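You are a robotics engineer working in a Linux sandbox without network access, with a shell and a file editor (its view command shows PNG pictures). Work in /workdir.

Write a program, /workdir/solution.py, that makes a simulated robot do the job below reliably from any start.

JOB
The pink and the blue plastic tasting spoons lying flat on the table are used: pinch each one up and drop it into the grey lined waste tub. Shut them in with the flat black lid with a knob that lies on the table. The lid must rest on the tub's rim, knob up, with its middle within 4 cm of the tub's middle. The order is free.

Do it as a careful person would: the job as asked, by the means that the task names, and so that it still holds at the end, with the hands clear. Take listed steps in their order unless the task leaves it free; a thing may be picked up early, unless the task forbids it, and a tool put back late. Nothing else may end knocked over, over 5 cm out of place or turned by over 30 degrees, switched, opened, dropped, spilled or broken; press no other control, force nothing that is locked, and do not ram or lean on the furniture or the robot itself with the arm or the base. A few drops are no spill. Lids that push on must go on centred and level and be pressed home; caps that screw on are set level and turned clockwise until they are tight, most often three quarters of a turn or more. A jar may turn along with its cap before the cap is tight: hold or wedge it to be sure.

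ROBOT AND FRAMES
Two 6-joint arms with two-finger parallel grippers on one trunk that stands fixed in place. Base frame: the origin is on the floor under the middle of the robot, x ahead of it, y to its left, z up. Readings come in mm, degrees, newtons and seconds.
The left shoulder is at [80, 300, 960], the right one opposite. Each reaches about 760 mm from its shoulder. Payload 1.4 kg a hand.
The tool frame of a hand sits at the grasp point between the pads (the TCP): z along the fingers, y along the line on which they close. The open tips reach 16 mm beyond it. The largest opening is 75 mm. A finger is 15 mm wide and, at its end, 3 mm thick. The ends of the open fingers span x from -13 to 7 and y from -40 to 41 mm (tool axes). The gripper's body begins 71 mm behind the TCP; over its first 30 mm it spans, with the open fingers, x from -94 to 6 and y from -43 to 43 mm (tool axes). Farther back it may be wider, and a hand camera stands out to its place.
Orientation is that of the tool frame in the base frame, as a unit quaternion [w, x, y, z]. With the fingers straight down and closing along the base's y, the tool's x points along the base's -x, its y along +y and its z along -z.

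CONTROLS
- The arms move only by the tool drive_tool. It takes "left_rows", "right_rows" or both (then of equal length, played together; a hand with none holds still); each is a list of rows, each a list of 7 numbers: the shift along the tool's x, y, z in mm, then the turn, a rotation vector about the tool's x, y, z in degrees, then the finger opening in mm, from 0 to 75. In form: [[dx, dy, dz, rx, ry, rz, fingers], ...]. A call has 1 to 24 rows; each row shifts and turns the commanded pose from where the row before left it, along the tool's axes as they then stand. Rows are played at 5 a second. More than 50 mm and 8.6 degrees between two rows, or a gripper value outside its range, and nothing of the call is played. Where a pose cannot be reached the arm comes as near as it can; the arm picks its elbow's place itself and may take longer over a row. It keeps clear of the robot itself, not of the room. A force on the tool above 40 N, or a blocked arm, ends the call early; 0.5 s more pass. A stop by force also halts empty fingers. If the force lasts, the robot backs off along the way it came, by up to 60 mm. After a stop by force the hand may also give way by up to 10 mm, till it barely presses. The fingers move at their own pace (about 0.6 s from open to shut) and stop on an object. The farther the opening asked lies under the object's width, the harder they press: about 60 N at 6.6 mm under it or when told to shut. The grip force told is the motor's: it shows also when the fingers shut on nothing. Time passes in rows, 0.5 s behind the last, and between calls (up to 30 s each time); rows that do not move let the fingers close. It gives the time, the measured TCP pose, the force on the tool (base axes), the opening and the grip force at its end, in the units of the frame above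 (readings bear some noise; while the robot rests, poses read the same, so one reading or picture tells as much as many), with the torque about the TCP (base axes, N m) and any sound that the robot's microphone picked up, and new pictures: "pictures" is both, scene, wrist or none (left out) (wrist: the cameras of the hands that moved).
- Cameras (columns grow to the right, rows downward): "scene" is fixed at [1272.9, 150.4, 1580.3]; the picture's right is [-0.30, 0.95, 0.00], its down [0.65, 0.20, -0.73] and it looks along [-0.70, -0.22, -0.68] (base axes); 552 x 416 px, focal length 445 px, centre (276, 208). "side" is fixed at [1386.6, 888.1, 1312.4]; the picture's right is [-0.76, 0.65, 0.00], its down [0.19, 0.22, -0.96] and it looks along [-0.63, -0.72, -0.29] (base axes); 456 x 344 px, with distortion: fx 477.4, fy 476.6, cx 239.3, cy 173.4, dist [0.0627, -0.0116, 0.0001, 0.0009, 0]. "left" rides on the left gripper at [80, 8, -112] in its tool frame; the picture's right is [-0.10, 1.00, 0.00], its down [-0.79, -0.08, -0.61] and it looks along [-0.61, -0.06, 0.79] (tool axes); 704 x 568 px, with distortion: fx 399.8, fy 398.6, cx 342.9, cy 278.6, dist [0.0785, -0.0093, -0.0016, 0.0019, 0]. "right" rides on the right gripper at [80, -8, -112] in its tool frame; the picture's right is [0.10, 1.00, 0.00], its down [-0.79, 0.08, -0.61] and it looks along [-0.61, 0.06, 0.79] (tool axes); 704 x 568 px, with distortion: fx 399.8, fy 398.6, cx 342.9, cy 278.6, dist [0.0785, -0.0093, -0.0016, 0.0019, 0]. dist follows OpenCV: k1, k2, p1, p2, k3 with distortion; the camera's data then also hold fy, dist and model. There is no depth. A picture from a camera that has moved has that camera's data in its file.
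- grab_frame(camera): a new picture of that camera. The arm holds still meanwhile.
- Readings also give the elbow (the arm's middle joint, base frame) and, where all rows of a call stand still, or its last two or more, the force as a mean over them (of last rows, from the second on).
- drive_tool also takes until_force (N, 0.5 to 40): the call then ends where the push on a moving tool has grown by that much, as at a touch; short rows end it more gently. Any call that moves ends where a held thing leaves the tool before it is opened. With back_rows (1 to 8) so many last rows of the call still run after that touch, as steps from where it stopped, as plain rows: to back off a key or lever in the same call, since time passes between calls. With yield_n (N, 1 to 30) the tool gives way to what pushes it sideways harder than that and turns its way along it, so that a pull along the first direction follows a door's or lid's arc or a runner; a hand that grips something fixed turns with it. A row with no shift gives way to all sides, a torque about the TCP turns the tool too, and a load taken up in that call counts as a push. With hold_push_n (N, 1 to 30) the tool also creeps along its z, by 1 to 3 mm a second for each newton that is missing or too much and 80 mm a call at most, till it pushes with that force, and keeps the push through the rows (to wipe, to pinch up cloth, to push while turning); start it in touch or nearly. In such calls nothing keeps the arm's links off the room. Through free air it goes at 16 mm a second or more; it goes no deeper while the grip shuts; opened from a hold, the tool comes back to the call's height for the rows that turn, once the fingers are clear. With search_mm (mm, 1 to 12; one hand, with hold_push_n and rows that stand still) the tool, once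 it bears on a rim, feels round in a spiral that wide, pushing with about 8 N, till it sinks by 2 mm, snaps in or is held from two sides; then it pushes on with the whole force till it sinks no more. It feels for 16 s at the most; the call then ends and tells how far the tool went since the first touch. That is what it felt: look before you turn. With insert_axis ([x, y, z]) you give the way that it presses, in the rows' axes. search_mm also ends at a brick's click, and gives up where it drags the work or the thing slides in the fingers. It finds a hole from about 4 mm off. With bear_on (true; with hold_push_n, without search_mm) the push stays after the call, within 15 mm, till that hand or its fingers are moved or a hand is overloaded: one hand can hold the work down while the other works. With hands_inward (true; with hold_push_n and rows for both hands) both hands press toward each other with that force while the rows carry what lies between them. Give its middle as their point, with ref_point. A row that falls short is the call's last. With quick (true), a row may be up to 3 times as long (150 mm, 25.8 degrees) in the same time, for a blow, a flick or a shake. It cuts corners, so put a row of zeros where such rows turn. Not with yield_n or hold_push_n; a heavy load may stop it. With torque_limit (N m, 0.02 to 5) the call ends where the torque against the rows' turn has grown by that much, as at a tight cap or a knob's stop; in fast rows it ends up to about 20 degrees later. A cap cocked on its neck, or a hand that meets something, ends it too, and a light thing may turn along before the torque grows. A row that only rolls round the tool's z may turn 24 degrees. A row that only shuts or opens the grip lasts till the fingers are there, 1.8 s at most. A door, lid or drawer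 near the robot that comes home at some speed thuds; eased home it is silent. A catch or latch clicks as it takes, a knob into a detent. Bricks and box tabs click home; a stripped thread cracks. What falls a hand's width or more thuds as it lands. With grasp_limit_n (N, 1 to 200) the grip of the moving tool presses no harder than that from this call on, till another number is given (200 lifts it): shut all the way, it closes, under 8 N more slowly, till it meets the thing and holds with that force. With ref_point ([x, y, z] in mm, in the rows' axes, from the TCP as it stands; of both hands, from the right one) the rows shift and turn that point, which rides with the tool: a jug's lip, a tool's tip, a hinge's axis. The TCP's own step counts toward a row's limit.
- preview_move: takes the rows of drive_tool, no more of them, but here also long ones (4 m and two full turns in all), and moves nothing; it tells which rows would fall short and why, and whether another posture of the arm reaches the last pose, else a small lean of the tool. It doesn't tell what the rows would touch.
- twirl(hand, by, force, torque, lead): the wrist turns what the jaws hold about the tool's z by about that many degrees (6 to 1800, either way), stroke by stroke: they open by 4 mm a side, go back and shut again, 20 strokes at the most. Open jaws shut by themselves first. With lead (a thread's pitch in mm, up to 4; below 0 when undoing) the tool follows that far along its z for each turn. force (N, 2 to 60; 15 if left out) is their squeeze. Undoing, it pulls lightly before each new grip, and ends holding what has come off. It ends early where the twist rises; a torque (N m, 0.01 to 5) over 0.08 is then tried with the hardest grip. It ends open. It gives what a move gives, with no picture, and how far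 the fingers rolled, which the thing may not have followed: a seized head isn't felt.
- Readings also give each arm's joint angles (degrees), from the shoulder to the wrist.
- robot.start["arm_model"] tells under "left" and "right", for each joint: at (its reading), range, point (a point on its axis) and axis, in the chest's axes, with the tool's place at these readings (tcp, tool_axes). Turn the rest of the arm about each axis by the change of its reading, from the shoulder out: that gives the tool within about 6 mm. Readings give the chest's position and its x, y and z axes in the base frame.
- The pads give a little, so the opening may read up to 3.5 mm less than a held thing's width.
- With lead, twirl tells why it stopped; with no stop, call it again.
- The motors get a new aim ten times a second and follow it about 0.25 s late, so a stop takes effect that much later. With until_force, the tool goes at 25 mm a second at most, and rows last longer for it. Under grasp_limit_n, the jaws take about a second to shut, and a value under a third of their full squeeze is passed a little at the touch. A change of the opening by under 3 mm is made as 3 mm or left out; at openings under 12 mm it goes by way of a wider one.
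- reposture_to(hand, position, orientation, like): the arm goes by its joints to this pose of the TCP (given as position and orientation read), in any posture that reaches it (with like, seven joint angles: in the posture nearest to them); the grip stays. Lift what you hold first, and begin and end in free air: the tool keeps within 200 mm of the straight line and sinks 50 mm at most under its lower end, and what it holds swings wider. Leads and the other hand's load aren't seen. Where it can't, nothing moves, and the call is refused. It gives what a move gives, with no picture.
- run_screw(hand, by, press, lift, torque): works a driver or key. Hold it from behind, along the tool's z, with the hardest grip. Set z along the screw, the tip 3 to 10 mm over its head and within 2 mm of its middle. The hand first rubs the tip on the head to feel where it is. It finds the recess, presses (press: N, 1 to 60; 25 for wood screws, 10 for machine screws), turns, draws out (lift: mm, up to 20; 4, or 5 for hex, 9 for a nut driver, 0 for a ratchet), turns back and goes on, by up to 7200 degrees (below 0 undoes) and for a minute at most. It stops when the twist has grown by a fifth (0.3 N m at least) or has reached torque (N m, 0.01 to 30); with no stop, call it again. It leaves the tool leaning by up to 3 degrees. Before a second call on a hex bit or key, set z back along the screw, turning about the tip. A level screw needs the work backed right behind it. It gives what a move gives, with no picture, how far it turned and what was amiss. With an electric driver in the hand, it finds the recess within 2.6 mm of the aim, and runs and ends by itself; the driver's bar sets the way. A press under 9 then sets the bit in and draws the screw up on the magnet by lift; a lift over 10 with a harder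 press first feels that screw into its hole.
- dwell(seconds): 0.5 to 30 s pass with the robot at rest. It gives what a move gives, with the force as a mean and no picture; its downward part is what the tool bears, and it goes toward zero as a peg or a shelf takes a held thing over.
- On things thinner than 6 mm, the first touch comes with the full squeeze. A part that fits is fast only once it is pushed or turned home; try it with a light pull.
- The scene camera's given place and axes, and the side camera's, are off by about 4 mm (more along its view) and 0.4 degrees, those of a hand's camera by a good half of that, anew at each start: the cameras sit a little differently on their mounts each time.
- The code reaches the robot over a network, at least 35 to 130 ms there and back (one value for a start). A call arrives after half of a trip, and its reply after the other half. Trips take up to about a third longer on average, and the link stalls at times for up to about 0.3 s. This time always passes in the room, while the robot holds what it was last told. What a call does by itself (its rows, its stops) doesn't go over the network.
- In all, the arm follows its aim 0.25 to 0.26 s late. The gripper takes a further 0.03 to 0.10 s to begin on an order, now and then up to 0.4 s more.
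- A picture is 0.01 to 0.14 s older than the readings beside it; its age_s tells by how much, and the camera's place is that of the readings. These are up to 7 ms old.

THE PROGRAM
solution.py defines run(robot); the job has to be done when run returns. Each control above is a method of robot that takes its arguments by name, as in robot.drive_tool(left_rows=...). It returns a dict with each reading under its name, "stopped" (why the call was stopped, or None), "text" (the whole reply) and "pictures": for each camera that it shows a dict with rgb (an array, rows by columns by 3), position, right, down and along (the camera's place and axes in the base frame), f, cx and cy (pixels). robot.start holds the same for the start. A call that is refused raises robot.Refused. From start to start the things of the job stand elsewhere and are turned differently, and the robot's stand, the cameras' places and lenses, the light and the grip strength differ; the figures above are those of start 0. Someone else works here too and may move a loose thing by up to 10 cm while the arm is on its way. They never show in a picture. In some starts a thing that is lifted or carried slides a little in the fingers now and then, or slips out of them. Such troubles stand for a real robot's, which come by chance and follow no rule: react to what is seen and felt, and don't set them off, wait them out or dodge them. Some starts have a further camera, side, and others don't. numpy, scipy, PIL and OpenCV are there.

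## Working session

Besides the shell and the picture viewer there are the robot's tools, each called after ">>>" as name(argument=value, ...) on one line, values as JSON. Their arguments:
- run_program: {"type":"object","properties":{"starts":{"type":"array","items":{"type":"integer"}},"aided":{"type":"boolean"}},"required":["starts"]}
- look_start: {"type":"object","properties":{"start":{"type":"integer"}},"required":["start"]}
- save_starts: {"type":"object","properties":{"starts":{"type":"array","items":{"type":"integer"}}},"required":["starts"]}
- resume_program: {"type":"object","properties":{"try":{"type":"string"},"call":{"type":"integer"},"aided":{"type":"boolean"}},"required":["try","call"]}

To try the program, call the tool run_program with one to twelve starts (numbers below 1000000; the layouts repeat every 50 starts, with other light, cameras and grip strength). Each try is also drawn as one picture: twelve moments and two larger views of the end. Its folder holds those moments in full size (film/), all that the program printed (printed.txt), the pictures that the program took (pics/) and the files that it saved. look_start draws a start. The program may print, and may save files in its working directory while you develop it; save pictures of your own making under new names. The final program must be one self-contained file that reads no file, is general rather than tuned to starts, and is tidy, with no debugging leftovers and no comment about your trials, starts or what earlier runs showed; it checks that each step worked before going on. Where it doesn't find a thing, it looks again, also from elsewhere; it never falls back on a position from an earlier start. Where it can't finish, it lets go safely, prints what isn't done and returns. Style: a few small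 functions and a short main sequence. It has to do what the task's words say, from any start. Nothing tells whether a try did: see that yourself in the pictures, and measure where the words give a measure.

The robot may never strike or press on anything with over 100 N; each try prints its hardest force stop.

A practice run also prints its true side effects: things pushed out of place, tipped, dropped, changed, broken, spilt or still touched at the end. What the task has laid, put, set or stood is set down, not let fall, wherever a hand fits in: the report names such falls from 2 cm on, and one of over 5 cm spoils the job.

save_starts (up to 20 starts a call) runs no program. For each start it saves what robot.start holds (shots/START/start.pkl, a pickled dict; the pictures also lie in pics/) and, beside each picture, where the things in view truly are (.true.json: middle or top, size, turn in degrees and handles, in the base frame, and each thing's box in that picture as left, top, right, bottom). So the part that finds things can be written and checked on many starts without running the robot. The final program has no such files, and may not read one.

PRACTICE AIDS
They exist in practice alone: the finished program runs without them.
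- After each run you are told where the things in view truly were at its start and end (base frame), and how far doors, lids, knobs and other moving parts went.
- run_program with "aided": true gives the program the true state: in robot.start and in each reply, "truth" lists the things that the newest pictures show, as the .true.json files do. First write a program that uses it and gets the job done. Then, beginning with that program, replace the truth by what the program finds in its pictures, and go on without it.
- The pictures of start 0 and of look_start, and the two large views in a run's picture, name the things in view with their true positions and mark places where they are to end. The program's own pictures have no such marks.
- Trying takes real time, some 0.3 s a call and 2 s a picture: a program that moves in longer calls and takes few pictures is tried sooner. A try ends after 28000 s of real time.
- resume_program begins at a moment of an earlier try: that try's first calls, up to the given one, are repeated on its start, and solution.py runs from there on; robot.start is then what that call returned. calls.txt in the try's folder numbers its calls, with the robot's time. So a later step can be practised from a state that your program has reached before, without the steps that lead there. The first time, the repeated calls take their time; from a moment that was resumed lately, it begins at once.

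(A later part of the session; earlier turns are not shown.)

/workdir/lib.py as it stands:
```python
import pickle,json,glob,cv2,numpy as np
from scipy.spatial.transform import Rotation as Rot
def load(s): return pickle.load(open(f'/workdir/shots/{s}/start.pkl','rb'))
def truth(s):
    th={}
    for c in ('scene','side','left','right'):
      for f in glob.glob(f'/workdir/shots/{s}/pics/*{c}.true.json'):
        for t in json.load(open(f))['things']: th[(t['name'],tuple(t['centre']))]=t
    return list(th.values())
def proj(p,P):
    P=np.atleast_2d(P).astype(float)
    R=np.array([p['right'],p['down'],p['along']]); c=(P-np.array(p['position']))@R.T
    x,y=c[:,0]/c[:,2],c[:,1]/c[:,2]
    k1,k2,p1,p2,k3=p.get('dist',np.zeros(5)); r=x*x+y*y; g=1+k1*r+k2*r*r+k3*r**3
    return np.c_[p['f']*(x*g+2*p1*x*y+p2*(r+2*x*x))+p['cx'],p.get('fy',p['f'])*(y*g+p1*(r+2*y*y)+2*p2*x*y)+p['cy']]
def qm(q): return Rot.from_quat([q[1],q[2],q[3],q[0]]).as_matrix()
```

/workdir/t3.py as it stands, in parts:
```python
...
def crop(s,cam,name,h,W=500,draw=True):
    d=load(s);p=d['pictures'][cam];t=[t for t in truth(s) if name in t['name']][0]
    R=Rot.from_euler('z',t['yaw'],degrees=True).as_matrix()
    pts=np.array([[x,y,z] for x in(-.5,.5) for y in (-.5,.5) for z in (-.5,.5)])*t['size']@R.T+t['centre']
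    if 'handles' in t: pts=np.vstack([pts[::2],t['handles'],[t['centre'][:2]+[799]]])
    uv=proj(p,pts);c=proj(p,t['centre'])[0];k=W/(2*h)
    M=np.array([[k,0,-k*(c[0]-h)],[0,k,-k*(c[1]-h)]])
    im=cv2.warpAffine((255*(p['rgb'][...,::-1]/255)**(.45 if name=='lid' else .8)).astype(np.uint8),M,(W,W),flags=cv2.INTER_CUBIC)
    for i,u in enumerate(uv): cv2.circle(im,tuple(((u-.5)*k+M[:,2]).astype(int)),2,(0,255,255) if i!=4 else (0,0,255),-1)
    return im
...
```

View /workdir/v/a.png

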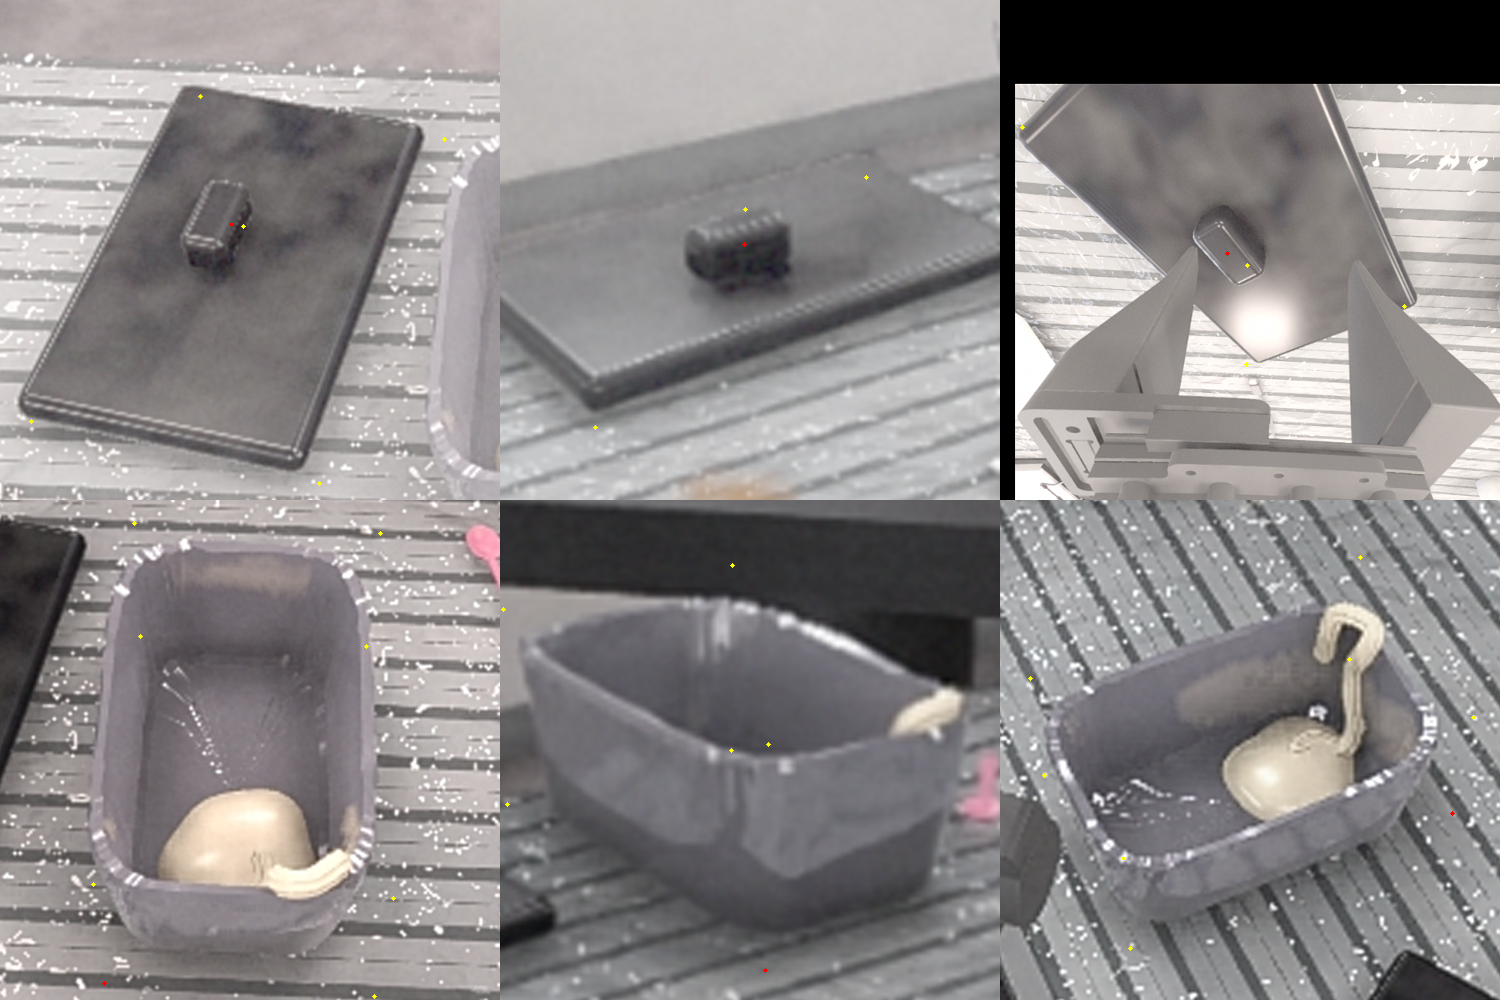

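```bash
cd /workdir; cat > kin.py <<'E'
import numpy as np
from scipy.spatial.transform import Rotation as Rot
SIDE={'left':1,'right':-1}
UPPER,FORE,LINK,KINK=264.0,252.3,74.0,13.76
WRIST=np.array([-44.1,0,-166.3])
def rot(axes,*a): return Rot.from_euler(axes,a if len(a)>1 else a[0],degrees=True).as_matrix()
def ik(hand,p,R):
    w=p+R@WRIST-[60,300*SIDE[hand],960]
    az=np.degrees(np.arctan2(w[1],w[0]))
    M=rot('Z',-az)@R
    pitch=np.degrees(np.arctan2(M[0,2],M[2,2]))%360; lat=-np.degrees(np.arcsin(M[1,2])); roll=np.degrees(np.arctan2(M[1,0],M[1,1]))
    r=np.hypot(w[0],w[1])-20-LINK*np.sin(np.radians(pitch)); z=w[2]-LINK*np.cos(np.radians(pitch))
    c=(r*r+z*z-UPPER**2-FORE**2)/(2*UPPER*FORE)
    b=np.arccos(np.clip(c,-1,1))
    sh=np.degrees(np.arctan2(r,z)-np.arctan2(FORE*np.sin(b),UPPER+FORE*np.cos(b)))
    el=np.degrees(b)+KINK
    return np.array([az,sh,el,pitch-sh-el,lat,roll])
def fk(hand,q):
    az,sh,el,wr,lat,roll=q
    R=rot('ZYXZ'[:3],az,sh+el+wr,lat)@rot('Z',roll)
    w=np.array([20.,0,0])+sum(rot('Y',a)[:,2]*l for a,l in ((sh,UPPER),(sh+el-KINK,FORE),(sh+el+wr,LINK)))
    return rot('Z',az)@w+[60,300*SIDE[hand],960]-R@WRIST,R
E
cat > t4.py <<'E'
from lib import *
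from kin import *
np.set_printoptions(precision=1,suppress=True,linewidth=200)
L=pickle.load(open('runs/003_start0/log.pkl','rb'))
for i in (0,31,37):
  for h in SIDE:
    r=L[i];q=ik(h,np.array(r[h+'_position']),qm(r[h+'_orientation']));print(q,r[h+'_joint angles'],fk(h,q)[0]-r[h+'_position'])
for s in range(30):
    T=truth(s);tub=[t for t in T if 'tub' in t['name']][0];lid=[t for t in T if 'lid' in t['name']][0]
    sp=[t for t in T if 'spoon' in t['name']][:2];cups=[t for t in T if 'cup' in t['name']]
    Rt=rot('Z',tub['yaw']);k=np.array(lid['handles'][0])
    o=[]
    for t in sp:
        c=np.array(t['centre']);o.append(f"{(Rt.T@(c-tub['centre']))[:2].round()} cup {min([np.linalg.norm((c-u['centre'])[:2]) for u in cups]+[999]):.0f} r {np.hypot(c[0]-60,c[1]-300):.0f}")
    print(s,*o,'| knob',(rot('Z',lid['yaw']).T@(k-lid['centre']))[:2],'r %.0f'%np.hypot(k[0]-60,k[1]+300),'tub r R %.0f L %.0f'%(np.hypot(tub['centre'][0]-60,tub['centre'][1]+300),np.hypot(tub['centre'][0]-60,tub['centre'][1]-300)))
for tilt in range(0,75,5):
    R=rot('Y',180-tilt)
    print(tilt,[max([x for x in range(200,800,2) if (lambda q:q[2]>KINK+10 and q[3]<85)(ik('right',np.array([60.+x,-300,z]),R))]+[0]) for z in (766,790,850,900,940,1000)],'cam dz %.0f'%(R@[86,0,-120])[2])
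E
python3 t4.py
```

```text
[ 0.4 26.6 93.1 59.7 -0.5  0.3] [-0.3, 26.6, 0.0, 93.1, 59.7, 90.4, -0.3] [0. 0. 0.]
[-0.2 26.8 93.3 59.9 -0.2 -0.2] [-0.3, 26.7, 0.0, 93.3, 59.8, 89.7, -0.3] [0. 0. 0.]
[-5.5 36.4 54.8 85.6 -0.4 -5.5] [5.5, 36.4, 0.0, 54.8, 85.6, 90.4, 5.5] [0. 0. 0.]
[-0.2 26.8 93.3 59.9 -0.2 -0.2] [-0.3, 26.7, 0.0, 93.3, 59.8, 89.7, -0.3] [0. 0. 0.]
[ -6.3  36.5 108.3  34.1  -0.4  -6.3] [6.2, 36.5, 0.0, 108.3, 34.1, 90.3, 6.3] [-0.  0.  0.]
[-0.2 26.8 93.3 59.9 -0.2 -0.2] [-0.3, 26.7, 0.0, 93.3, 59.8, 89.7, -0.3] [0. 0. 0.]
0 [ 26. 255.] cup 227 r 335 [224. 267.] cup 137 r 418 | knob [-13.8   9.4] r 702 tub r R 500 L 583
1 [-80. 191.] cup 364 r 344 [ 68. 316.] cup 171 r 475 | knob [-14.1  10.3] r 399 tub r R 507 L 504
2 [-57. 249.] cup 266 r 311 [208.  66.] cup 307 r 613 | knob [-13.8   9.5] r 419 tub r R 485 L 462
3 [ 87. 229.] cup 197 r 469 [256. 119.] cup 265 r 649 | knob [-13.9   9.7] r 394 tub r R 525 L 451
4 [-190.  278.] cup 221 r 192 [  0. 134.] cup 255 r 390 | knob [-13.2   9.9] r 610 tub r R 625 L 510
5 [ 30. 163.] cup 231 r 376 [159. 165.] cup 229 r 437 | knob [-13.9   9.9] r 620 tub r R 536 L 524
6 [-199.   85.] cup 355 r 378 [ 81. 162.] cup 169 r 372 | knob [-13.8  10.1] r 578 tub r R 567 L 480
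7 [-91. 329.] cup 207 r 248 [ 91. 219.] cup 227 r 414 | knob [-14.    9.3] r 675 tub r R 566 L 587
8 [-21. 341.] cup 176 r 198 [185. 317.] cup 147 r 340 | knob [-14.7  10.5] r 638 tub r R 517 L 535
9 [-129.  338.] cup 234 r 240 [107. 173.] cup 277 r 466 | knob [-14.1   9.9] r 680 tub r R 568 L 591
10 [-35. 144.] cup 333 r 420 [166. 173.] cup 200 r 608 | knob [-13.8  10.2] r 517 tub r R 540 L 515
11 [-208.  113.] cup 353 r 394 [156. 151.] cup 219 r 483 | knob [-13.8  10.1] r 603 tub r R 603 L 534
12 [-165.  216.] cup 230 r 319 [ -2. 235.] cup 155 r 387 | knob [-14.   10.8] r 740 tub r R 696 L 583
13 [-135.  254.] cup 325 r 321 [ 59. 339.] cup 126 r 297 | knob [-13.8  10. ] r 687 tub r R 566 L 587
14 [  5. 170.] cup 295 r 405 [ 48. 293.] cup 168 r 308 | knob [-13.9   9.7] r 723 tub r R 546 L 570
15 [ 15. 262.] cup 205 r 250 [245.  77.] cup 292 r 523 | knob [-14.6  10.6] r 710 tub r R 491 L 504
16 [  3. 359.] cup 155 r 257 [154. 348.] cup 173 r 367 | knob [-14.9  10.2] r 643 tub r R 576 L 594
17 [-21. 165.] cup 259 r 434 [159. 276.] cup 155 r 421 | knob [-14.  10.] r 684 tub r R 574 L 600
18 [ 19. 278.] cup 208 r 378 [311. 195.] cup 240 r 679 | knob [-13.9   9.8] r 381 tub r R 460 L 474
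19 [ 94. 284.] cup 138 r 248 [175. 272.] cup 119 r 315 | knob [-14.2   9.5] r 646 tub r R 496 L 475
20 [ 12. 170.] cup 310 r 354 [248. 161.] cup 273 r 478 | knob [-14.    9.3] r 619 tub r R 507 L 519
21 [-104.  289.] cup 261 r 318 [ 70. 197.] cup 274 r 468 | knob [-14.   10.5] r 686 tub r R 617 L 624
22 [-191.  191.] cup 276 r 296 [ 64. 238.] cup 123 r 341 | knob [-14.7  10.3] r 584 tub r R 598 L 515
23 [ 25. 256.] cup 184 r 266 [137. 228.] cup 191 r 350 | knob [-13.6  10.2] r 598 tub r R 516 L 505
24 [-244.  235.] cup 294 r 334 [ -8. 246.] cup 144 r 400 | knob [-13.6  10.2] r 690 tub r R 684 L 619
25 [-25. 365.] cup 123 r 270 [172. 234.] cup 224 r 484 | knob [-15.2   9.7] r 665 tub r R 582 L 628
26 [ -1. 196.] cup 225 r 422 [113. 243.] cup 114 r 538 | knob [-14.4   9.9] r 495 tub r R 582 L 468
27 [-214.  221.] cup 315 r 296 [-37. 201.] cup 240 r 346 | knob [-14.3  10.1] r 620 tub r R 613 L 546
28 [-235.  155.] cup 367 r 345 [103. 262.] cup 181 r 412 | knob [-13.9   9.9] r 628 tub r R 661 L 551
29 [  3. 267.] cup 232 r 261 [251. 288.] cup 169 r 405 | knob [-14.3  10. ] r 595 tub r R 517 L 520
0 [488, 484, 472, 446, 416, 330] cam dz 120
5 [508, 506, 492, 474, 448, 382] cam dz 112
10 [530, 526, 514, 498, 478, 424] cam dz 103
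15 [550, 548, 536, 520, 502, 460] cam dz 94
20 [572, 570, 558, 542, 524, 490] cam dz 83
25 [594, 590, 580, 564, 548, 514] cam dz 72
30 [614, 612, 602, 586, 570, 538] cam dz 61
35 [634, 632, 622, 608, 594, 564] cam dz 49
40 [654, 652, 644, 630, 616, 588] cam dz 37
45 [672, 672, 664, 652, 640, 612] cam dz 24
50 [690, 688, 684, 672, 660, 636] cam dz 11
55 [704, 704, 700, 692, 682, 658] cam dz -2
60 [718, 720, 718, 710, 700, 680] cam dz -14
65 [730, 732, 732, 726, 718, 700] cam dz -27
70 [740, 742, 744, 740, 734, 718] cam dz -40
```

```bash
cd /workdir; cat > t5.py <<'E'
from lib import *
from kin import rot
ims=[]
for s in range(30):
    d=load(s);p=d['pictures']['left']
    for t in [t for t in truth(s) if 'spoon' in t['name']][:2]:
        uv=proj(p,t['centre'])[0]
        if not(100<uv[0]<600 and 40<uv[1]<220): continue
        g=np.mgrid[-45:45:.4,-85:85:.4]; P=np.stack([g[1],-g[0],0*g[0]],-1).reshape(-1,3)@rot('Z',t['yaw']).T+t['centre']
        m=proj(p,P).reshape(*g[0].shape,2).astype(np.float32)
        im=cv2.remap(p['rgb'][...,::-1].copy(),m,None,cv2.INTER_LINEAR)
        cv2.rectangle(im,(int((85-54)/.4),int((45-12.5)/.4)),(int((85+54)/.4),int((45+12.5)/.4)),(0,255,255),1);cv2.putText(im,str(s),(5,20),0,.6,(0,255,255),2)
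        ims.append(im)
print(len(ims));ims=ims[:12]
cv2.imwrite('v/a.png',np.vstack([np.hstack(ims[i:i+3]) for i in range(0,len(ims)//3*3,3)]))
E
python3 t5.py
```

```text
15
```

View /workdir/v/a.png

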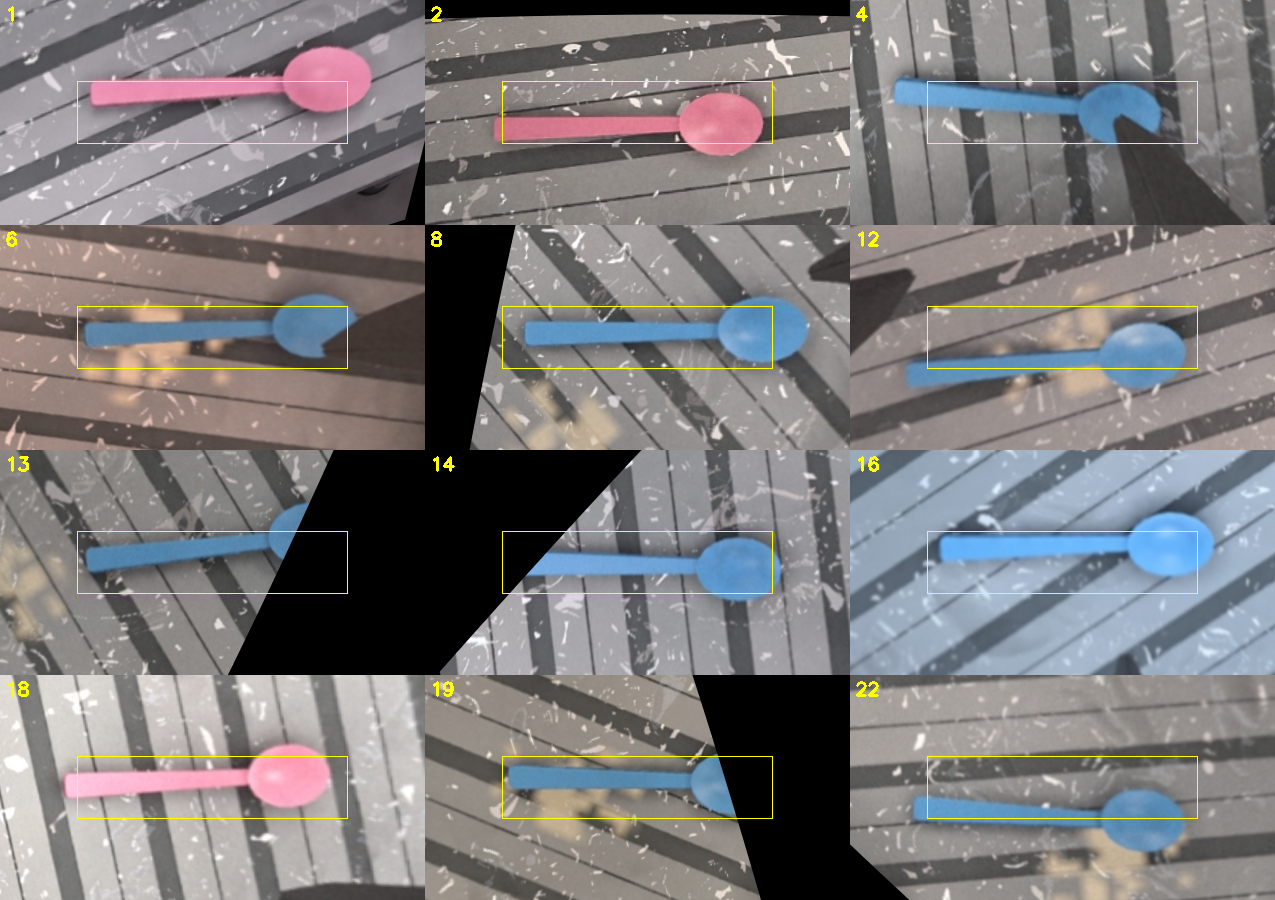

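```bash
cd /workdir; cat > t6.py <<'E'
from lib import *
from kin import rot
np.set_printoptions(precision=2,suppress=True,linewidth=200)
def samp(p,im,P):
    uv=proj(p,P).astype(int);h,w=im.shape[:2];ok=(uv[:,0]>=0)&(uv[:,0]<w)&(uv[:,1]>=0)&(uv[:,1]<h);return im[uv[ok,1],uv[ok,0]]
rng=np.random.default_rng(0);ims=[]
for s in range(30):
    d=load(s);p=d['pictures']['scene'];im=p['rgb'].astype(np.float32);T=truth(s)
    ref=np.median(samp(p,im,rng.uniform([650,0,750],[900,450,750],(2000,3))),0)
    n=im/ref
    o=[]
    for nm,z in(('tub',830),('lid',768)):
        t=[t for t in T if nm in t['name']][0];P=rng.uniform(-.4,.4,(1000,3))*t['size']@rot('Z',t['yaw']).T+t['centre'];P[:,2]=z
        v=samp(p,n,P);o+=[np.percentile(v[:,1],[10,50,90]),np.median(np.log((v[:,[0,2]]+.01)/(v[:,[1]]+.01)),0)]
    if s%2==0 or s in(9,15,19):print(s,ref,*o)
    if s in (0,6,9,15,19,28):
        b=cv2.GaussianBlur(n,(0,0),1.2)+.1;L=np.log(b)
        ims.append(np.clip(np.dstack([128+1000*(L[...,2]-L[...,1]),b[...,1]*128,128+1000*(L[...,0]-L[...,1])]),0,255).astype(np.uint8))
cv2.imwrite('v/a.png',np.vstack([np.hstack(ims[i:i+3]) for i in range(0,len(ims)//3*3,3)]))
E
python3 t6.py
```

```text
0 [129.5 128.5 126. ] [0.38 0.49 0.77] [0.04 0.08] [0.12 0.19 0.24] [0.03 0.05]
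2 [144. 135. 128.] [0.35 0.44 1.07] [0.06 0.08] [0.11 0.17 0.23] [0.08 0.02]
4 [157. 155. 155.] [0.38 0.5  1.28] [0.04 0.07] [0.14 0.25 0.35] [0.04 0.03]
6 [185. 183. 184.] [0.37 0.67 1.39] [ 0.05 -0.01] [0.19 0.26 0.5 ] [ 0.04 -0.01]
8 [149. 145. 144.] [0.38 0.5  0.81] [0.04 0.07] [0.26 0.69 1.01] [ 0.03 -0.01]
9 [162. 159. 157.] [0.36 0.58 1.28] [0.06 0.01] [0.28 0.38 0.87] [ 0.04 -0.  ]
10 [204. 199. 189.] [0.42 0.52 1.02] [0.05 0.06] [0.11 0.18 0.24] [0.05 0.02]
12 [167. 165. 168.] [0.44 0.57 1.22] [0.04 0.06] [0.15 0.22 0.27] [0.04 0.03]
14 [167. 161. 161.] [0.34 0.47 1.16] [0.05 0.08] [0.13 0.19 0.27] [0.05 0.03]
15 [187. 178. 173.] [0.39 0.48 0.76] [0.05 0.08] [0.32 0.61 0.91] [ 0.05 -0.  ]
16 [175. 179. 188.] [0.37 0.49 1.08] [0.04 0.08] [0.13 0.2  0.26] [0.02 0.05]
18 [206. 195. 188.] [0.36 0.46 0.63] [0.05 0.07] [0.11 0.18 0.24] [0.06 0.03]
19 [152. 135. 122.] [0.41 0.53 0.81] [0.03 0.07] [0.21 0.34 0.72] [ 0.05 -0.01]
20 [157. 156. 160.] [0.37 0.49 0.81] [0.03 0.08] [0.13 0.22 0.28] [0.04 0.02]
22 [166.  157.  156.5] [0.41 0.55 1.26] [0.03 0.06] [0.13 0.22 0.3 ] [0.05 0.02]
24 [171. 169. 172.] [0.4  0.63 1.36] [ 0.06 -0.01] [0.17 0.25 0.34] [0.04 0.03]
26 [174. 178. 184.] [0.36 0.46 1.09] [0.04 0.07] [0.11 0.19 0.25] [0.02 0.06]
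28 [146. 141. 133.] [0.44 0.54 0.79] [0.03 0.08] [0.15 0.21 0.32] [0.06 0.01]
```

View /workdir/v/a.png

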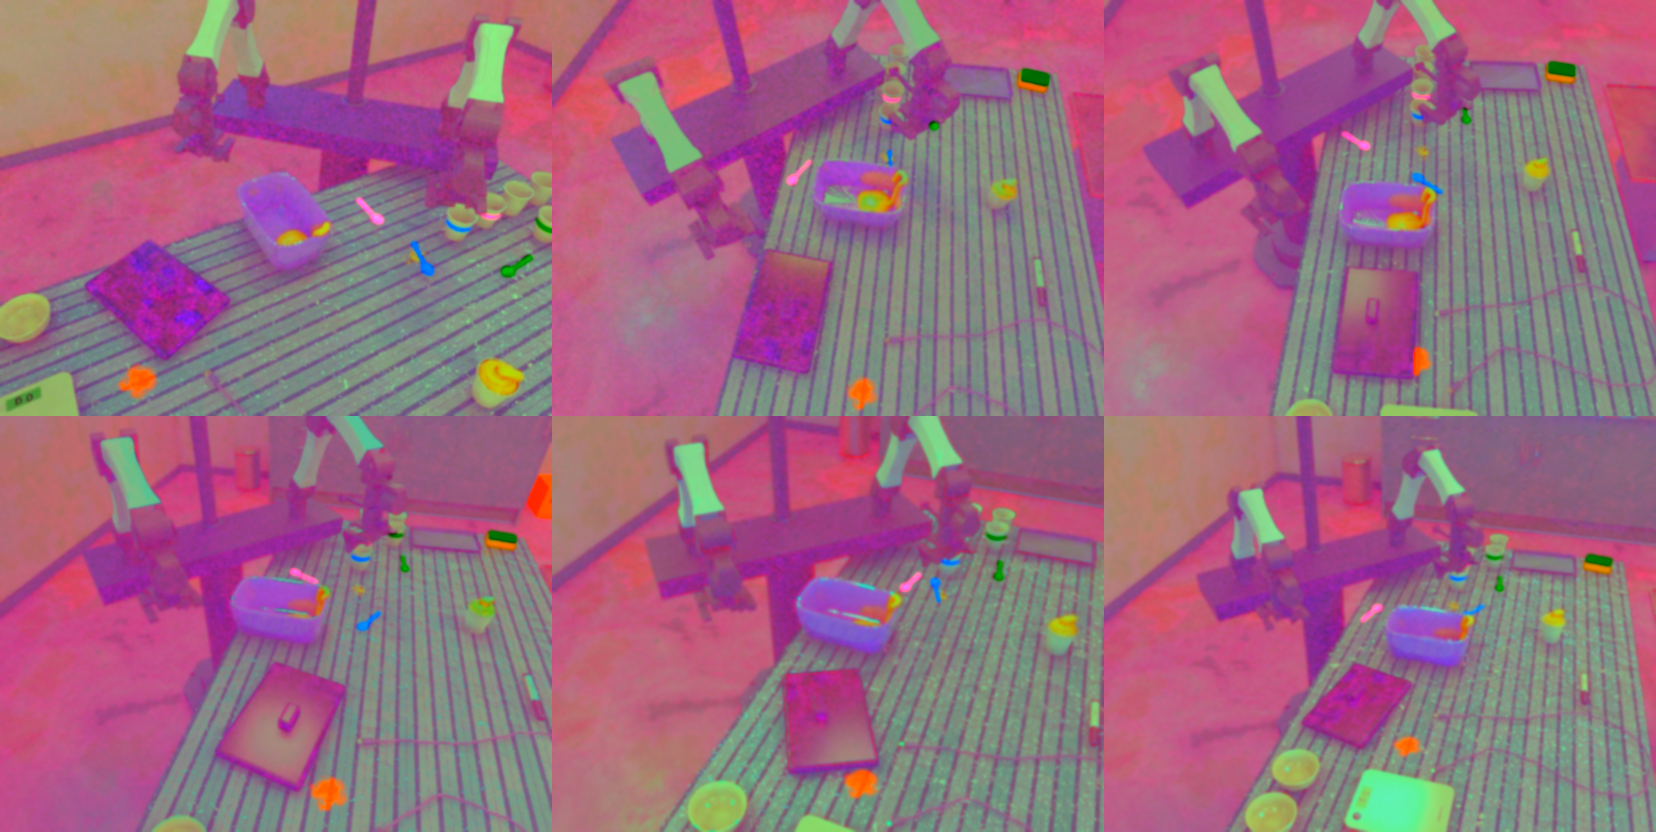

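```bash
cd /workdir; cat > vis.py <<'E'
import cv2
import numpy as np
from scipy import ndimage
from scipy.optimize import minimize
from scipy.spatial.transform import Rotation

TABLE = 750.0
TUB = dict(top=(125, 79, 45), foot=(108, 63, 35), height=108)
LID = dict(top=(96, 144, 6), foot=(97, 145, 6), height=18)
KNOB = np.array([-14.0, 10.0, 34.0])
KNOB_HALF = np.array([13.0, 27.0, 15.0])


def turn(axes, *angles):
    return Rotation.from_euler(axes, np.squeeze(angles), degrees=True).as_matrix()


def grid(*axes):
    return np.stack(np.meshgrid(*axes, indexing="ij"), -1).reshape(-1, len(axes)).astype(float)


class View:
    def __init__(self, picture):
        self.eye = np.array(picture["position"], float)
        self.axes = np.array([picture["right"], picture["down"], picture["along"]], float)
        self.focal = np.array([picture["f"], picture.get("fy", picture["f"])])
        self.centre = np.array([picture["cx"], picture["cy"]]) - 0.5
        self.dist = np.array(picture.get("dist", np.zeros(5)), float)
        rgb = picture["rgb"].astype(np.float32)
        table = grid(np.arange(200, 900, 8), np.arange(-500, 500, 8), [TABLE])
        seen = np.stack([self.sample(rgb[..., c], table) for c in range(3)], -1)
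        seen = seen[np.isfinite(seen[:, 1])]
        lo, hi = np.percentile(seen[:, 1], [55, 85])
        self.rgb = rgb / np.median(seen[(seen[:, 1] >= lo) & (seen[:, 1] <= hi)], 0)

    def project(self, points):
        local = (points - self.eye) @ self.axes.T
        x, y = np.moveaxis(local[..., :2] / np.maximum(local[..., 2:], 1), -1, 0).clip(-2, 2)
        k1, k2, p1, p2, _ = self.dist
        r = x * x + y * y
        gain = 1 + k1 * r + k2 * r * r + 2 * p1 * y + 2 * p2 * x
        return np.stack([x * gain + p2 * r, y * gain + p1 * r], -1) * self.focal + self.centre

    def sample(self, image, points):
        pixels = np.moveaxis(self.project(points), -1, 0)[::-1]
        return ndimage.map_coordinates(image, pixels, order=1, cval=np.nan)

    def on_level(self, pixels, height):
        flat = cv2.undistortPoints(((pixels - self.centre) / self.focal)[:, None], np.eye(3), self.dist)[:, 0]
        rays = np.c_[flat, np.ones(len(flat))] @ self.axes
        return self.eye + rays * (height - self.eye[2]) / np.minimum(rays[:, 2:], -1e-3)


def ring(size, n=10):
    """Points round a rectangle with rounded corners, and their outward normals, as complex numbers."""
    a, b, radius = size
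    corners = np.array([1 + 1j, -1 + 1j, -1 - 1j, 1 - 1j])
    corners = corners.real * (a - radius) + 1j * corners.imag * (b - radius)
    along = np.r_[np.linspace(0, 1, n), 1, 1]
    bend = np.r_[np.zeros(n), 1 / 3, 2 / 3]
    normals = np.concatenate([1j ** (k + bend) for k in range(4)])
    core = np.concatenate([corners[k - 1] + (corners[k] - corners[k - 1]) * along for k in range(4)])
    return core + radius * normals, normals


def silhouette(shape, poses, eye, grow):
    """Outline of a box-like thing as seen from eye, for poses (x, y, z, yaw)."""
    poses = np.atleast_2d(poses)
    middle, spin = poses[:, :1] + 1j * poses[:, 1:2], np.exp(1j * np.radians(poses[:, 3:4]))
    (top, normals), (foot, _) = ring(shape["top"]), ring(shape["foot"])
    out = ((eye[0] + 1j * eye[1] - middle) / spin - foot) / normals
    facing = out.real * shape["height"] > ((top - foot) / normals).real * (eye[2] - poses[:, 2:3])
    flat = middle + spin * (np.where(facing, foot, top) + grow * normals)
    return np.stack([flat.real, flat.imag, poses[:, 2:3] + shape["height"] * ~facing], -1)


def contrast(view, image, shape, poses, gap):
    inner, outer = (view.sample(image, silhouette(shape, poses, view.eye, g)) for g in (-gap, gap))
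    return np.nan_to_num(inner - outer).mean(1)


def blur(image, sigma):
    return cv2.GaussianBlur(image, (0, 0), sigma)


def fit_outline(view, image, shape, poses):
    pixel = view.focal[0] / np.linalg.norm(view.eye - poses[:, :3].mean(0))
    for gap, keep in ((16, 30), (8, 10), (5, 3), (4, 1), (4, 1)):
        scores = contrast(view, blur(image, gap * pixel / 2), shape, poses, gap)
        best = poses[np.argsort(-scores)[:keep]]
        steps = np.linspace(-1, 1, 5) * gap * (0.7 if keep > 3 else 0.4)
        poses = (best[:, None] + grid(steps, steps, [0], steps / 2)).reshape(-1, 4)
    return best[0], scores.max()


def violet(view):
    r, g, b = np.moveaxis(blur(view.rgb, 0.8), -1, 0)
    return np.clip(((b - g) - 0.3 * (r - g)) / 0.025, 0, 1) * (g < 0.9)


def dark(view):
    return np.clip((0.8 - view.rgb[..., 1]) / 0.65, 0, 1)


def find_tub(view):
    poses = grid(np.arange(280, 780, 20), np.arange(-300, 300, 20), [TABLE], np.arange(0, 180, 10))
    return fit_outline(view, violet(view), TUB, poses)


def knob_of(lid):
    return lid[:3] + turn("Z", lid[3]) @ KNOB


def find_lid(view):
    poses = grid(np.arange(300, 920, 20), np.arange(-520, 300, 20), [TABLE], np.arange(0, 180, 10))
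    lid, score = fit_outline(view, dark(view), LID, poses)
    grey = np.log(view.rgb[..., 1] + 0.1)
    detail = np.abs(blur(grey, 0.7) - blur(grey, 2.5))
    block = KNOB + KNOB_HALF * grid(*[np.linspace(-1, 1, 7)] * 3)
    e = [view.sample(detail, lid[:3] + block @ turn("Z", lid[3] + a).T).mean() for a in (0, 180)]
    lid[3] += 180 * np.argmax(e)
    return lid, score, max(e) / min(e)
E
cat > t7.py <<'E'
from lib import *
from vis import *
import time
np.set_printoptions(precision=0,suppress=True,linewidth=200)
for s in range(30):
    d=load(s);T=truth(s);t0=time.time();v=View(d['pictures']['scene'])
    tub,a=find_tub(v);lid,b,e=find_lid(v)
    t=[t for t in T if 'tub' in t['name']][0];l=[t for t in T if 'lid' in t['name']][0]
    et=(tub[:3]-t['centre']+turn('Z',t['yaw'])@[5,0,0])[:2];el=lid[:2]-l['centre'][:2]
    print(s,'tub',et,'%.0f %.2f'%((tub[3]-t['yaw']+90)%180-90,a),'lid',el,'%.0f %.2f %.2f'%((lid[3]-l['yaw']+180)%360-180,b,e),'rel',et-el,'%.1fs'%(time.time()-t0))
E
python3 t7.py
```

```text
0 tub [15.  8.] -0 0.49 lid [12. 13.] -0 0.34 2.18 rel [ 3. -5.] 0.5s
1 tub [ 10. -12.] -1 0.37 lid [ 13. -11.] -1 0.34 2.26 rel [-3. -1.] 0.4s
2 tub [-0.  2.] 0 0.49 lid [-5.  1.] -0 0.43 3.94 rel [5. 1.] 0.4s
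3 tub [-7.  7.] -1 0.46 lid [-9.  0.] -0 0.37 2.28 rel [1. 6.] 0.4s
4 tub [10. -2.] 3 0.43 lid [ 7. -3.] -1 0.41 2.84 rel [3. 2.] 0.5s
5 tub [2. 5.] -2 0.53 lid [ 0. 14.] 1 0.40 2.85 rel [ 2. -9.] 0.5s
6 tub [ 2. -4.] 2 0.37 lid [7. 7.] 1 0.39 2.06 rel [ -4. -11.] 0.5s
7 tub [21. 10.] -4 0.44 lid [12. 14.] -0 0.34 2.46 rel [ 9. -3.] 0.4s
8 tub [ 7. -1.] -10 0.33 lid [ 6. -9.] -0 0.36 3.33 rel [0. 7.] 0.4s
9 tub [-5. -8.] 6 0.38 lid [-13.  -9.] 1 0.40 2.51 rel [8. 0.] 0.4s
10 tub [ 7. -6.] -1 0.42 lid [-4. -8.] 0 0.42 2.46 rel [11.  2.] 0.5s
11 tub [13.  3.] 1 0.48 lid [15.  2.] 1 0.53 2.40 rel [-2.  1.] 0.5s
12 tub [ 7. 10.] -6 0.51 lid [0. 7.] 0 0.49 1.71 rel [6. 3.] 0.5s
13 tub [  0. -15.] 1 0.50 lid [ -2. -11.] 0 0.42 2.30 rel [ 2. -4.] 0.5s
14 tub [ 1. -9.] -2 0.50 lid [ -1. -14.] -0 0.38 2.48 rel [2. 5.] 0.4s
15 tub [15. -7.] -3 0.38 lid [ 6. -2.] 0 0.45 2.39 rel [ 8. -5.] 0.4s
16 tub [1. 7.] 2 0.47 lid [4. 9.] 1 0.44 3.36 rel [-3. -2.] 0.5s
17 tub [-14.  -1.] -1 0.48 lid [-10.  -6.] 0 0.47 3.08 rel [-4.  4.] 0.5s
18 tub [ 18. -13.] -4 0.51 lid [  7. -12.] 1 0.29 1.80 rel [11. -1.] 0.6s
19 tub [13. 12.] -1 0.46 lid [12.  8.] -1 0.38 3.38 rel [1. 4.] 0.5s
20 tub [5. 2.] -6 0.46 lid [ 4. -2.] -0 0.37 2.00 rel [1. 4.] 0.5s
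21 tub [-3.  1.] 2 0.58 lid [-3.  8.] -0 0.35 2.41 rel [ 0. -7.] 0.4s
22 tub [13. -5.] 2 0.54 lid [10. -5.] 0 0.43 2.19 rel [2. 0.] 0.5s
23 tub [-1. -4.] -6 0.42 lid [-4.  4.] 1 0.37 1.54 rel [ 3. -8.] 0.5s
24 tub [-13.   1.] 4 0.38 lid [-6.  7.] 0 0.54 2.23 rel [-8. -6.] 0.4s
25 tub [ 0. -6.] -5 0.30 lid [3. 1.] -0 0.50 2.43 rel [-2. -8.] 0.5s
26 tub [-3. -3.] -2 0.37 lid [-3. -7.] 0 0.58 1.43 rel [-0.  4.] 0.4s
27 tub [24. -9.] -14 0.30 lid [14.  3.] 1 0.37 4.45 rel [ 10. -12.] 0.5s
28 tub [11.  4.] -5 0.39 lid [11.  0.] 1 0.40 2.79 rel [1. 4.] 0.4s
29 tub [8. 1.] 0 0.48 lid [4. 8.] -0 0.54 4.20 rel [ 3. -7.] 0.5s
```

```bash
cd /workdir; cat > t8.py <<'E'
from lib import *
from vis import *
import vis
np.set_printoptions(precision=1,suppress=True,linewidth=200)
def violet(view):
    r, g, b = np.moveaxis(blur(view.rgb, 0.7), -1, 0)
    liner=np.clip(((b - g) - 0.1 * (r - g)) / 0.035, -.3, 1.3)*np.clip((1.0-g)/.2,0,1)
    cream=np.clip((g-b-.02)/.08,0,1)
    return liner+cream
D=[]
for s in range(30):
    d=load(s);T=truth(s);v=View(d['pictures']['scene']);t=[t for t in T if 'tub' in t['name']][0]
    m=violet(v)
    P=grid(t['centre'][0]+np.arange(-30,31,10),t['centre'][1]+np.arange(-30,31,10),[750],[t['yaw']])
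    p,sc=fit_outline(v,m,TUB,P);p[3]=t['yaw'];D.append([v,m,blur(m,.7),p,t])
def sh(x): return dict(top=tuple(x[:3]),foot=tuple(x[3:6]),height=x[6])
x=np.array([125,79,45,108,63,35,108.])
for it in range(4):
    for e in D:
        P=e[3]+grid(np.arange(-8,8.1),np.arange(-8,8.1),[0],[0]);e[3]=P[np.argmax(contrast(e[0],e[2],sh(x),P,4))]
    r=minimize(lambda x:-np.mean([contrast(e[0],e[2],sh(x),e[3],4)[0] for e in D]),x,method='Nelder-Mead',options=dict(maxfev=250));x=r.x;print(x,r.fun)
ims=[];E=[]
for s,(v,m,_,p,t) in enumerate(D):
    P=grid(np.arange(280, 780, 20), np.arange(-300, 300, 20), [TABLE], np.arange(0, 180, 10))
    p,sc=fit_outline(v,m,sh(x),P);E.append([*(turn('Z',-t['yaw'])@(p[:3]-t['centre']))[:2],(p[3]-t['yaw']+90)%180-90,sc*10])
    if s in(8,27,20,9,0,25,23,12):
        c=v.project(np.array(t['centre'],float));k=2.6;M=np.array([[k,0,190-k*c[0]],[0,k,190-k*c[1]]])
        im=cv2.warpAffine(np.clip(np.dstack([m*160+40,v.rgb[...,1]*120,m*160+40]),0,255).astype(np.uint8),M,(380,380))
        for u in v.project(silhouette(sh(x),p,v.eye,0)[0]): cv2.circle(im,tuple((u*k+M[:,2]).round().astype(int)),1,(0,255,255),-1)
        ims.append(im)
print(np.array(E).T)
cv2.imwrite('v/a.png',np.vstack([np.hstack(ims[:4]),np.hstack(ims[4:])]))
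E
python3 t8.py
```

```text
[125.7  79.2  46.  106.2  63.3  41.2 107.1] -0.5034394860267639
[126.2  79.2  48.7 105.6  62.8  43.7 106.2] -0.5117160677909851
[126.4  79.1  49.8 105.3  62.8  45.9 105.9] -0.5158542990684509
[126.6  79.7  54.6 105.2  62.9  47.3 105.4] -0.5175061225891113
[[ 11.3  15.    2.  -13.8   1.4   0.3  -4.   15.1  -6.8 -14.3   1.6   8.8   8.5 -16.1  -8.2   2.3   4.8 -18.5  15.   14.3  -0.4  -5.8   0.   -8.3 -12.6 -10.    0.8   4.    7.1   2.8]
 [ -4.5 -13.2   2.   -4.8  -7.4   4.   -3.7  -7.2 -26.   -1.   -2.   -9.3   0.3  -9.6  -7.9 -15.    4.8  10.6 -11.8   3.8  -1.8   5.2 -13.   -5.8   8.9  -5.5  -2.  -24.    4.2  -2.5]
 [ -2.2  -0.4  -1.9  -0.1  -2.   -2.7   5.5  -6.4  -7.3   4.9   2.8  -2.9  -5.4   0.2  -2.7  -0.3  -1.8  -2.8  -5.6  -2.   -6.3  -4.5   0.3  -3.6   2.2  -3.2  -2.    5.1  -7.4   3.2]
 [  5.6   5.    5.3   4.7   5.6   6.4   5.2   6.2   4.2   4.8   5.3   6.3   5.8   6.2   5.3   4.8   5.9   5.    6.5   5.2   5.7   5.7   6.8   5.7   4.7   4.8   4.6   4.2   4.7   5.9]]
```

View /workdir/v/a.png

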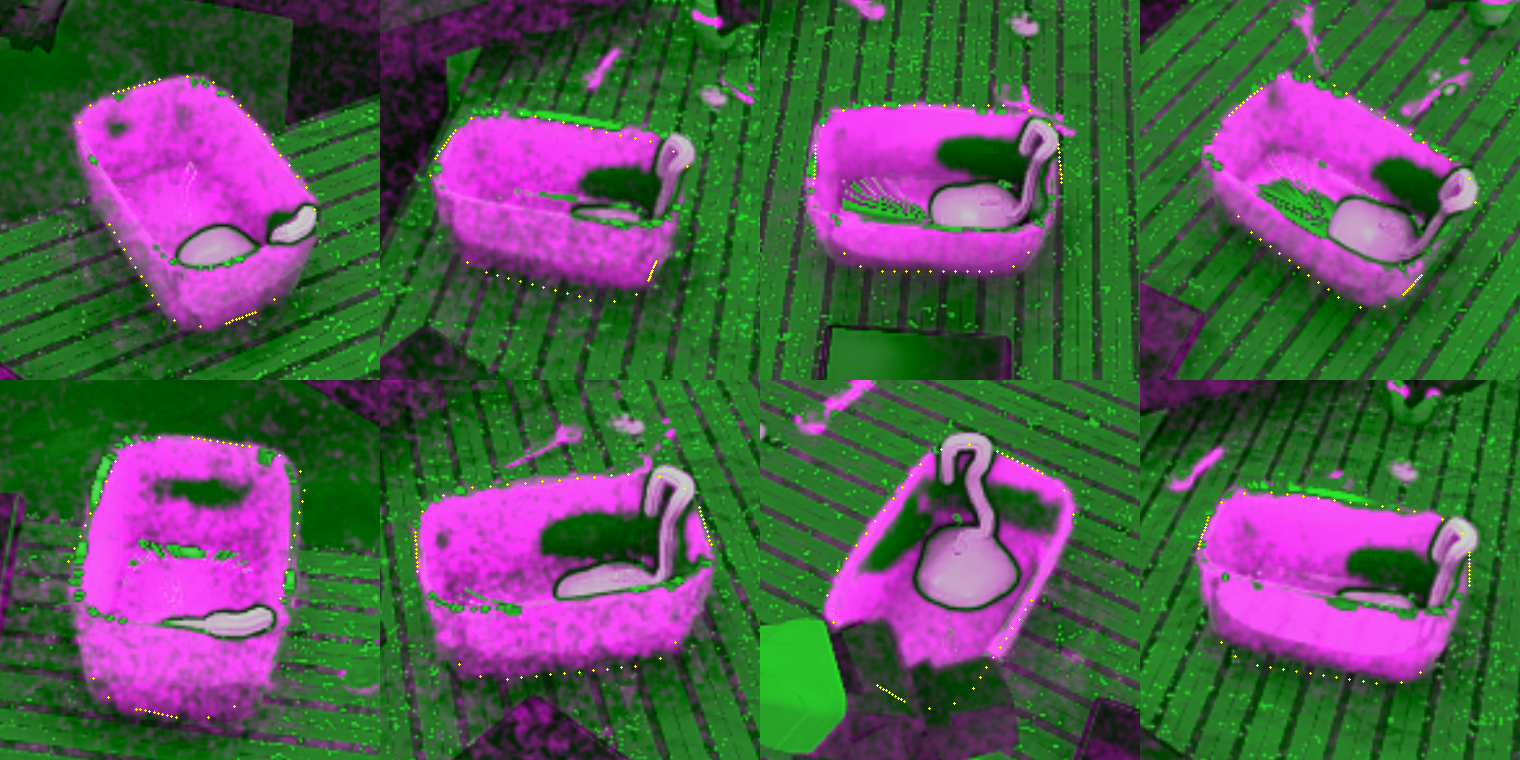

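```bash
cd /workdir; cat > t9.py <<'E'
from lib import *
from vis import *
np.set_printoptions(precision=1,suppress=True,linewidth=220)
def violet(view):
    r, g, b = np.moveaxis(blur(view.rgb, 0.7), -1, 0)
    liner=np.clip(((b - g) - 0.1 * (r - g)) / (g+.15)/0.05, 0, 1)-.5
    unknown=np.maximum(np.clip((g-b-.02)/.03,0,1),np.clip((g-1.0)/.1,0,1))
    return liner*(1-unknown)
def loop(a,b,e,z):
    t=np.linspace(0,2*np.pi,48,endpoint=False);c=np.c_[np.cos(t),np.sin(t)]
    return np.c_[np.sign(c)*np.abs(c)**e*[a,b],np.full(48,z)]
def model(x): return np.vstack([loop(x[0],x[1],x[2]/100,x[3]),loop(x[4],x[5],x[2]/100,50),loop(x[6],x[7],x[2]/100,0)])
def cover(v,cum,pts,pose):
    hull=cv2.convexHull(v.project(pts@turn('Z',pose[2]).T+[pose[0],pose[1],750]).astype(np.float32))[:,0]
    t=np.linspace(0,1,12,endpoint=False)[:,None];e=(hull[:,None]+(np.roll(hull,-1,0)-hull)[:,None]*t).reshape(-1,2)
    dy=(np.roll(e[:,1],-1)-np.roll(e[:,1],1))/2
    return ndimage.map_coordinates(cum,[e[:,1],e[:,0]-.5],order=1,mode='nearest')@dy
def fit(v,cum,pts,p,fix=False):
    n=2 if fix else 3
    r=minimize(lambda d:-cover(v,cum,pts,p+np.r_[d,0][:3]),np.zeros(n),method='Nelder-Mead',options=dict(initial_simplex=np.vstack([np.zeros(n),6*np.eye(n)]),xatol=.2,fatol=1));return p+np.r_[r.x,0][:3]
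D=[]
for s in range(30):
    d=load(s);T=truth(s);v=View(d['pictures']['scene']);t=[t for t in T if 'tub' in t['name']][0]
    m=violet(v);p,_=find_tub(v);D.append([v,np.cumsum(m,1),np.r_[p[:2],t['yaw']],t,p[[0,1,3]],m])
x=np.array([125,79,45,107,120,76,108,63.])
for it in range(4):
    for e in D: e[2]=fit(e[0],e[1],model(x),e[2],True)
    r=minimize(lambda x:-np.mean([cover(e[0],e[1],model(x),e[2]) for e in D]),x,method='Nelder-Mead',options=dict(maxfev=300));x=r.x;print(x,r.fun)
ims=[];E=[]
for s,(v,cum,_,t,p0,m) in enumerate(D):
    p=fit(v,cum,model(x),p0);l=[t for t in truth(s) if 'lid' in t['name']][0];el=find_lid(v)[0][:2]-l['centre'][:2]
    E.append([*(turn('Z',-t['yaw'])[:2,:2]@(p[:2]-t['centre'][:2]-el)),(p[2]-t['yaw']+90)%180-90])
    if s in(8,27,20,9,0,25,23,12):
        c=v.project(np.array(t['centre'],float));k=2.2;M=np.array([[k,0,160-k*c[0]],[0,k,160-k*c[1]]])
        im=cv2.warpAffine(np.clip(v.rgb[...,::-1]*190,0,255).astype(np.uint8),M,(320,320))
        u=cv2.convexHull(v.project(model(x)@turn('Z',p[2]).T+[p[0],p[1],750]).astype(np.float32))[:,0]
        cv2.polylines(im,[(u*k+M[:,2]).round().astype(int)],True,(0,255,255));ims.append(im)
E=np.array(E);print(E.T,E.mean(0),E.std(0))
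cv2.imwrite('v/a.png',np.vstack([np.hstack(ims[:4]),np.hstack(ims[4:])]))
E
python3 t9.py
```

```text
[126.9  82.8  43.6 103.2 122.3  78.4 107.4  62.5] -2031.209397854143
[126.8  83.1  43.5 103.2 122.3  78.3 107.4  62.2] -2037.0635006873672
[126.8  83.1  43.5 103.2 122.3  78.3 107.4  62.2] -2037.5922416602182
[126.8  83.1  43.5 103.2 122.3  78.3 107.4  62.2] -2037.6621688531043
[[ -9.4  -6.8  -1.6  -5.3  -6.4 -13.1 -16.6  -6.4  -5.7  -5.2  -5.5 -13.4  -5.9  -1.9  -2.9  -4.9 -13.   -5.    5.3  -5.1  -1.1 -11.5 -13.4  -8.5  -7.    3.1  -6.8  -8.7  -7.4  -4. ]
 [ -5.2   0.6  -0.1  -1.4   1.6  -4.3  -4.1 -10.4   1.1  -3.7   1.6   2.5  -1.2  -1.4   2.9   1.    2.4   5.3  -1.    0.5   1.8  -1.3   1.3  -4.5   1.2  -2.4   1.9  -2.4   4.2  -6. ]
 [ -1.2  -0.8  -1.    3.1  -0.    0.3  -0.5   1.   -0.8   0.4  -0.9   0.1  -1.3  -1.5  -1.2   1.3   0.4   2.9  -0.1  -0.5   0.2  -0.9   0.5  -0.1  -0.   -2.6  -0.5  -1.    0.   -2. ]] [-6.5 -0.6 -0.2] [4.7 3.3 1.2]
```

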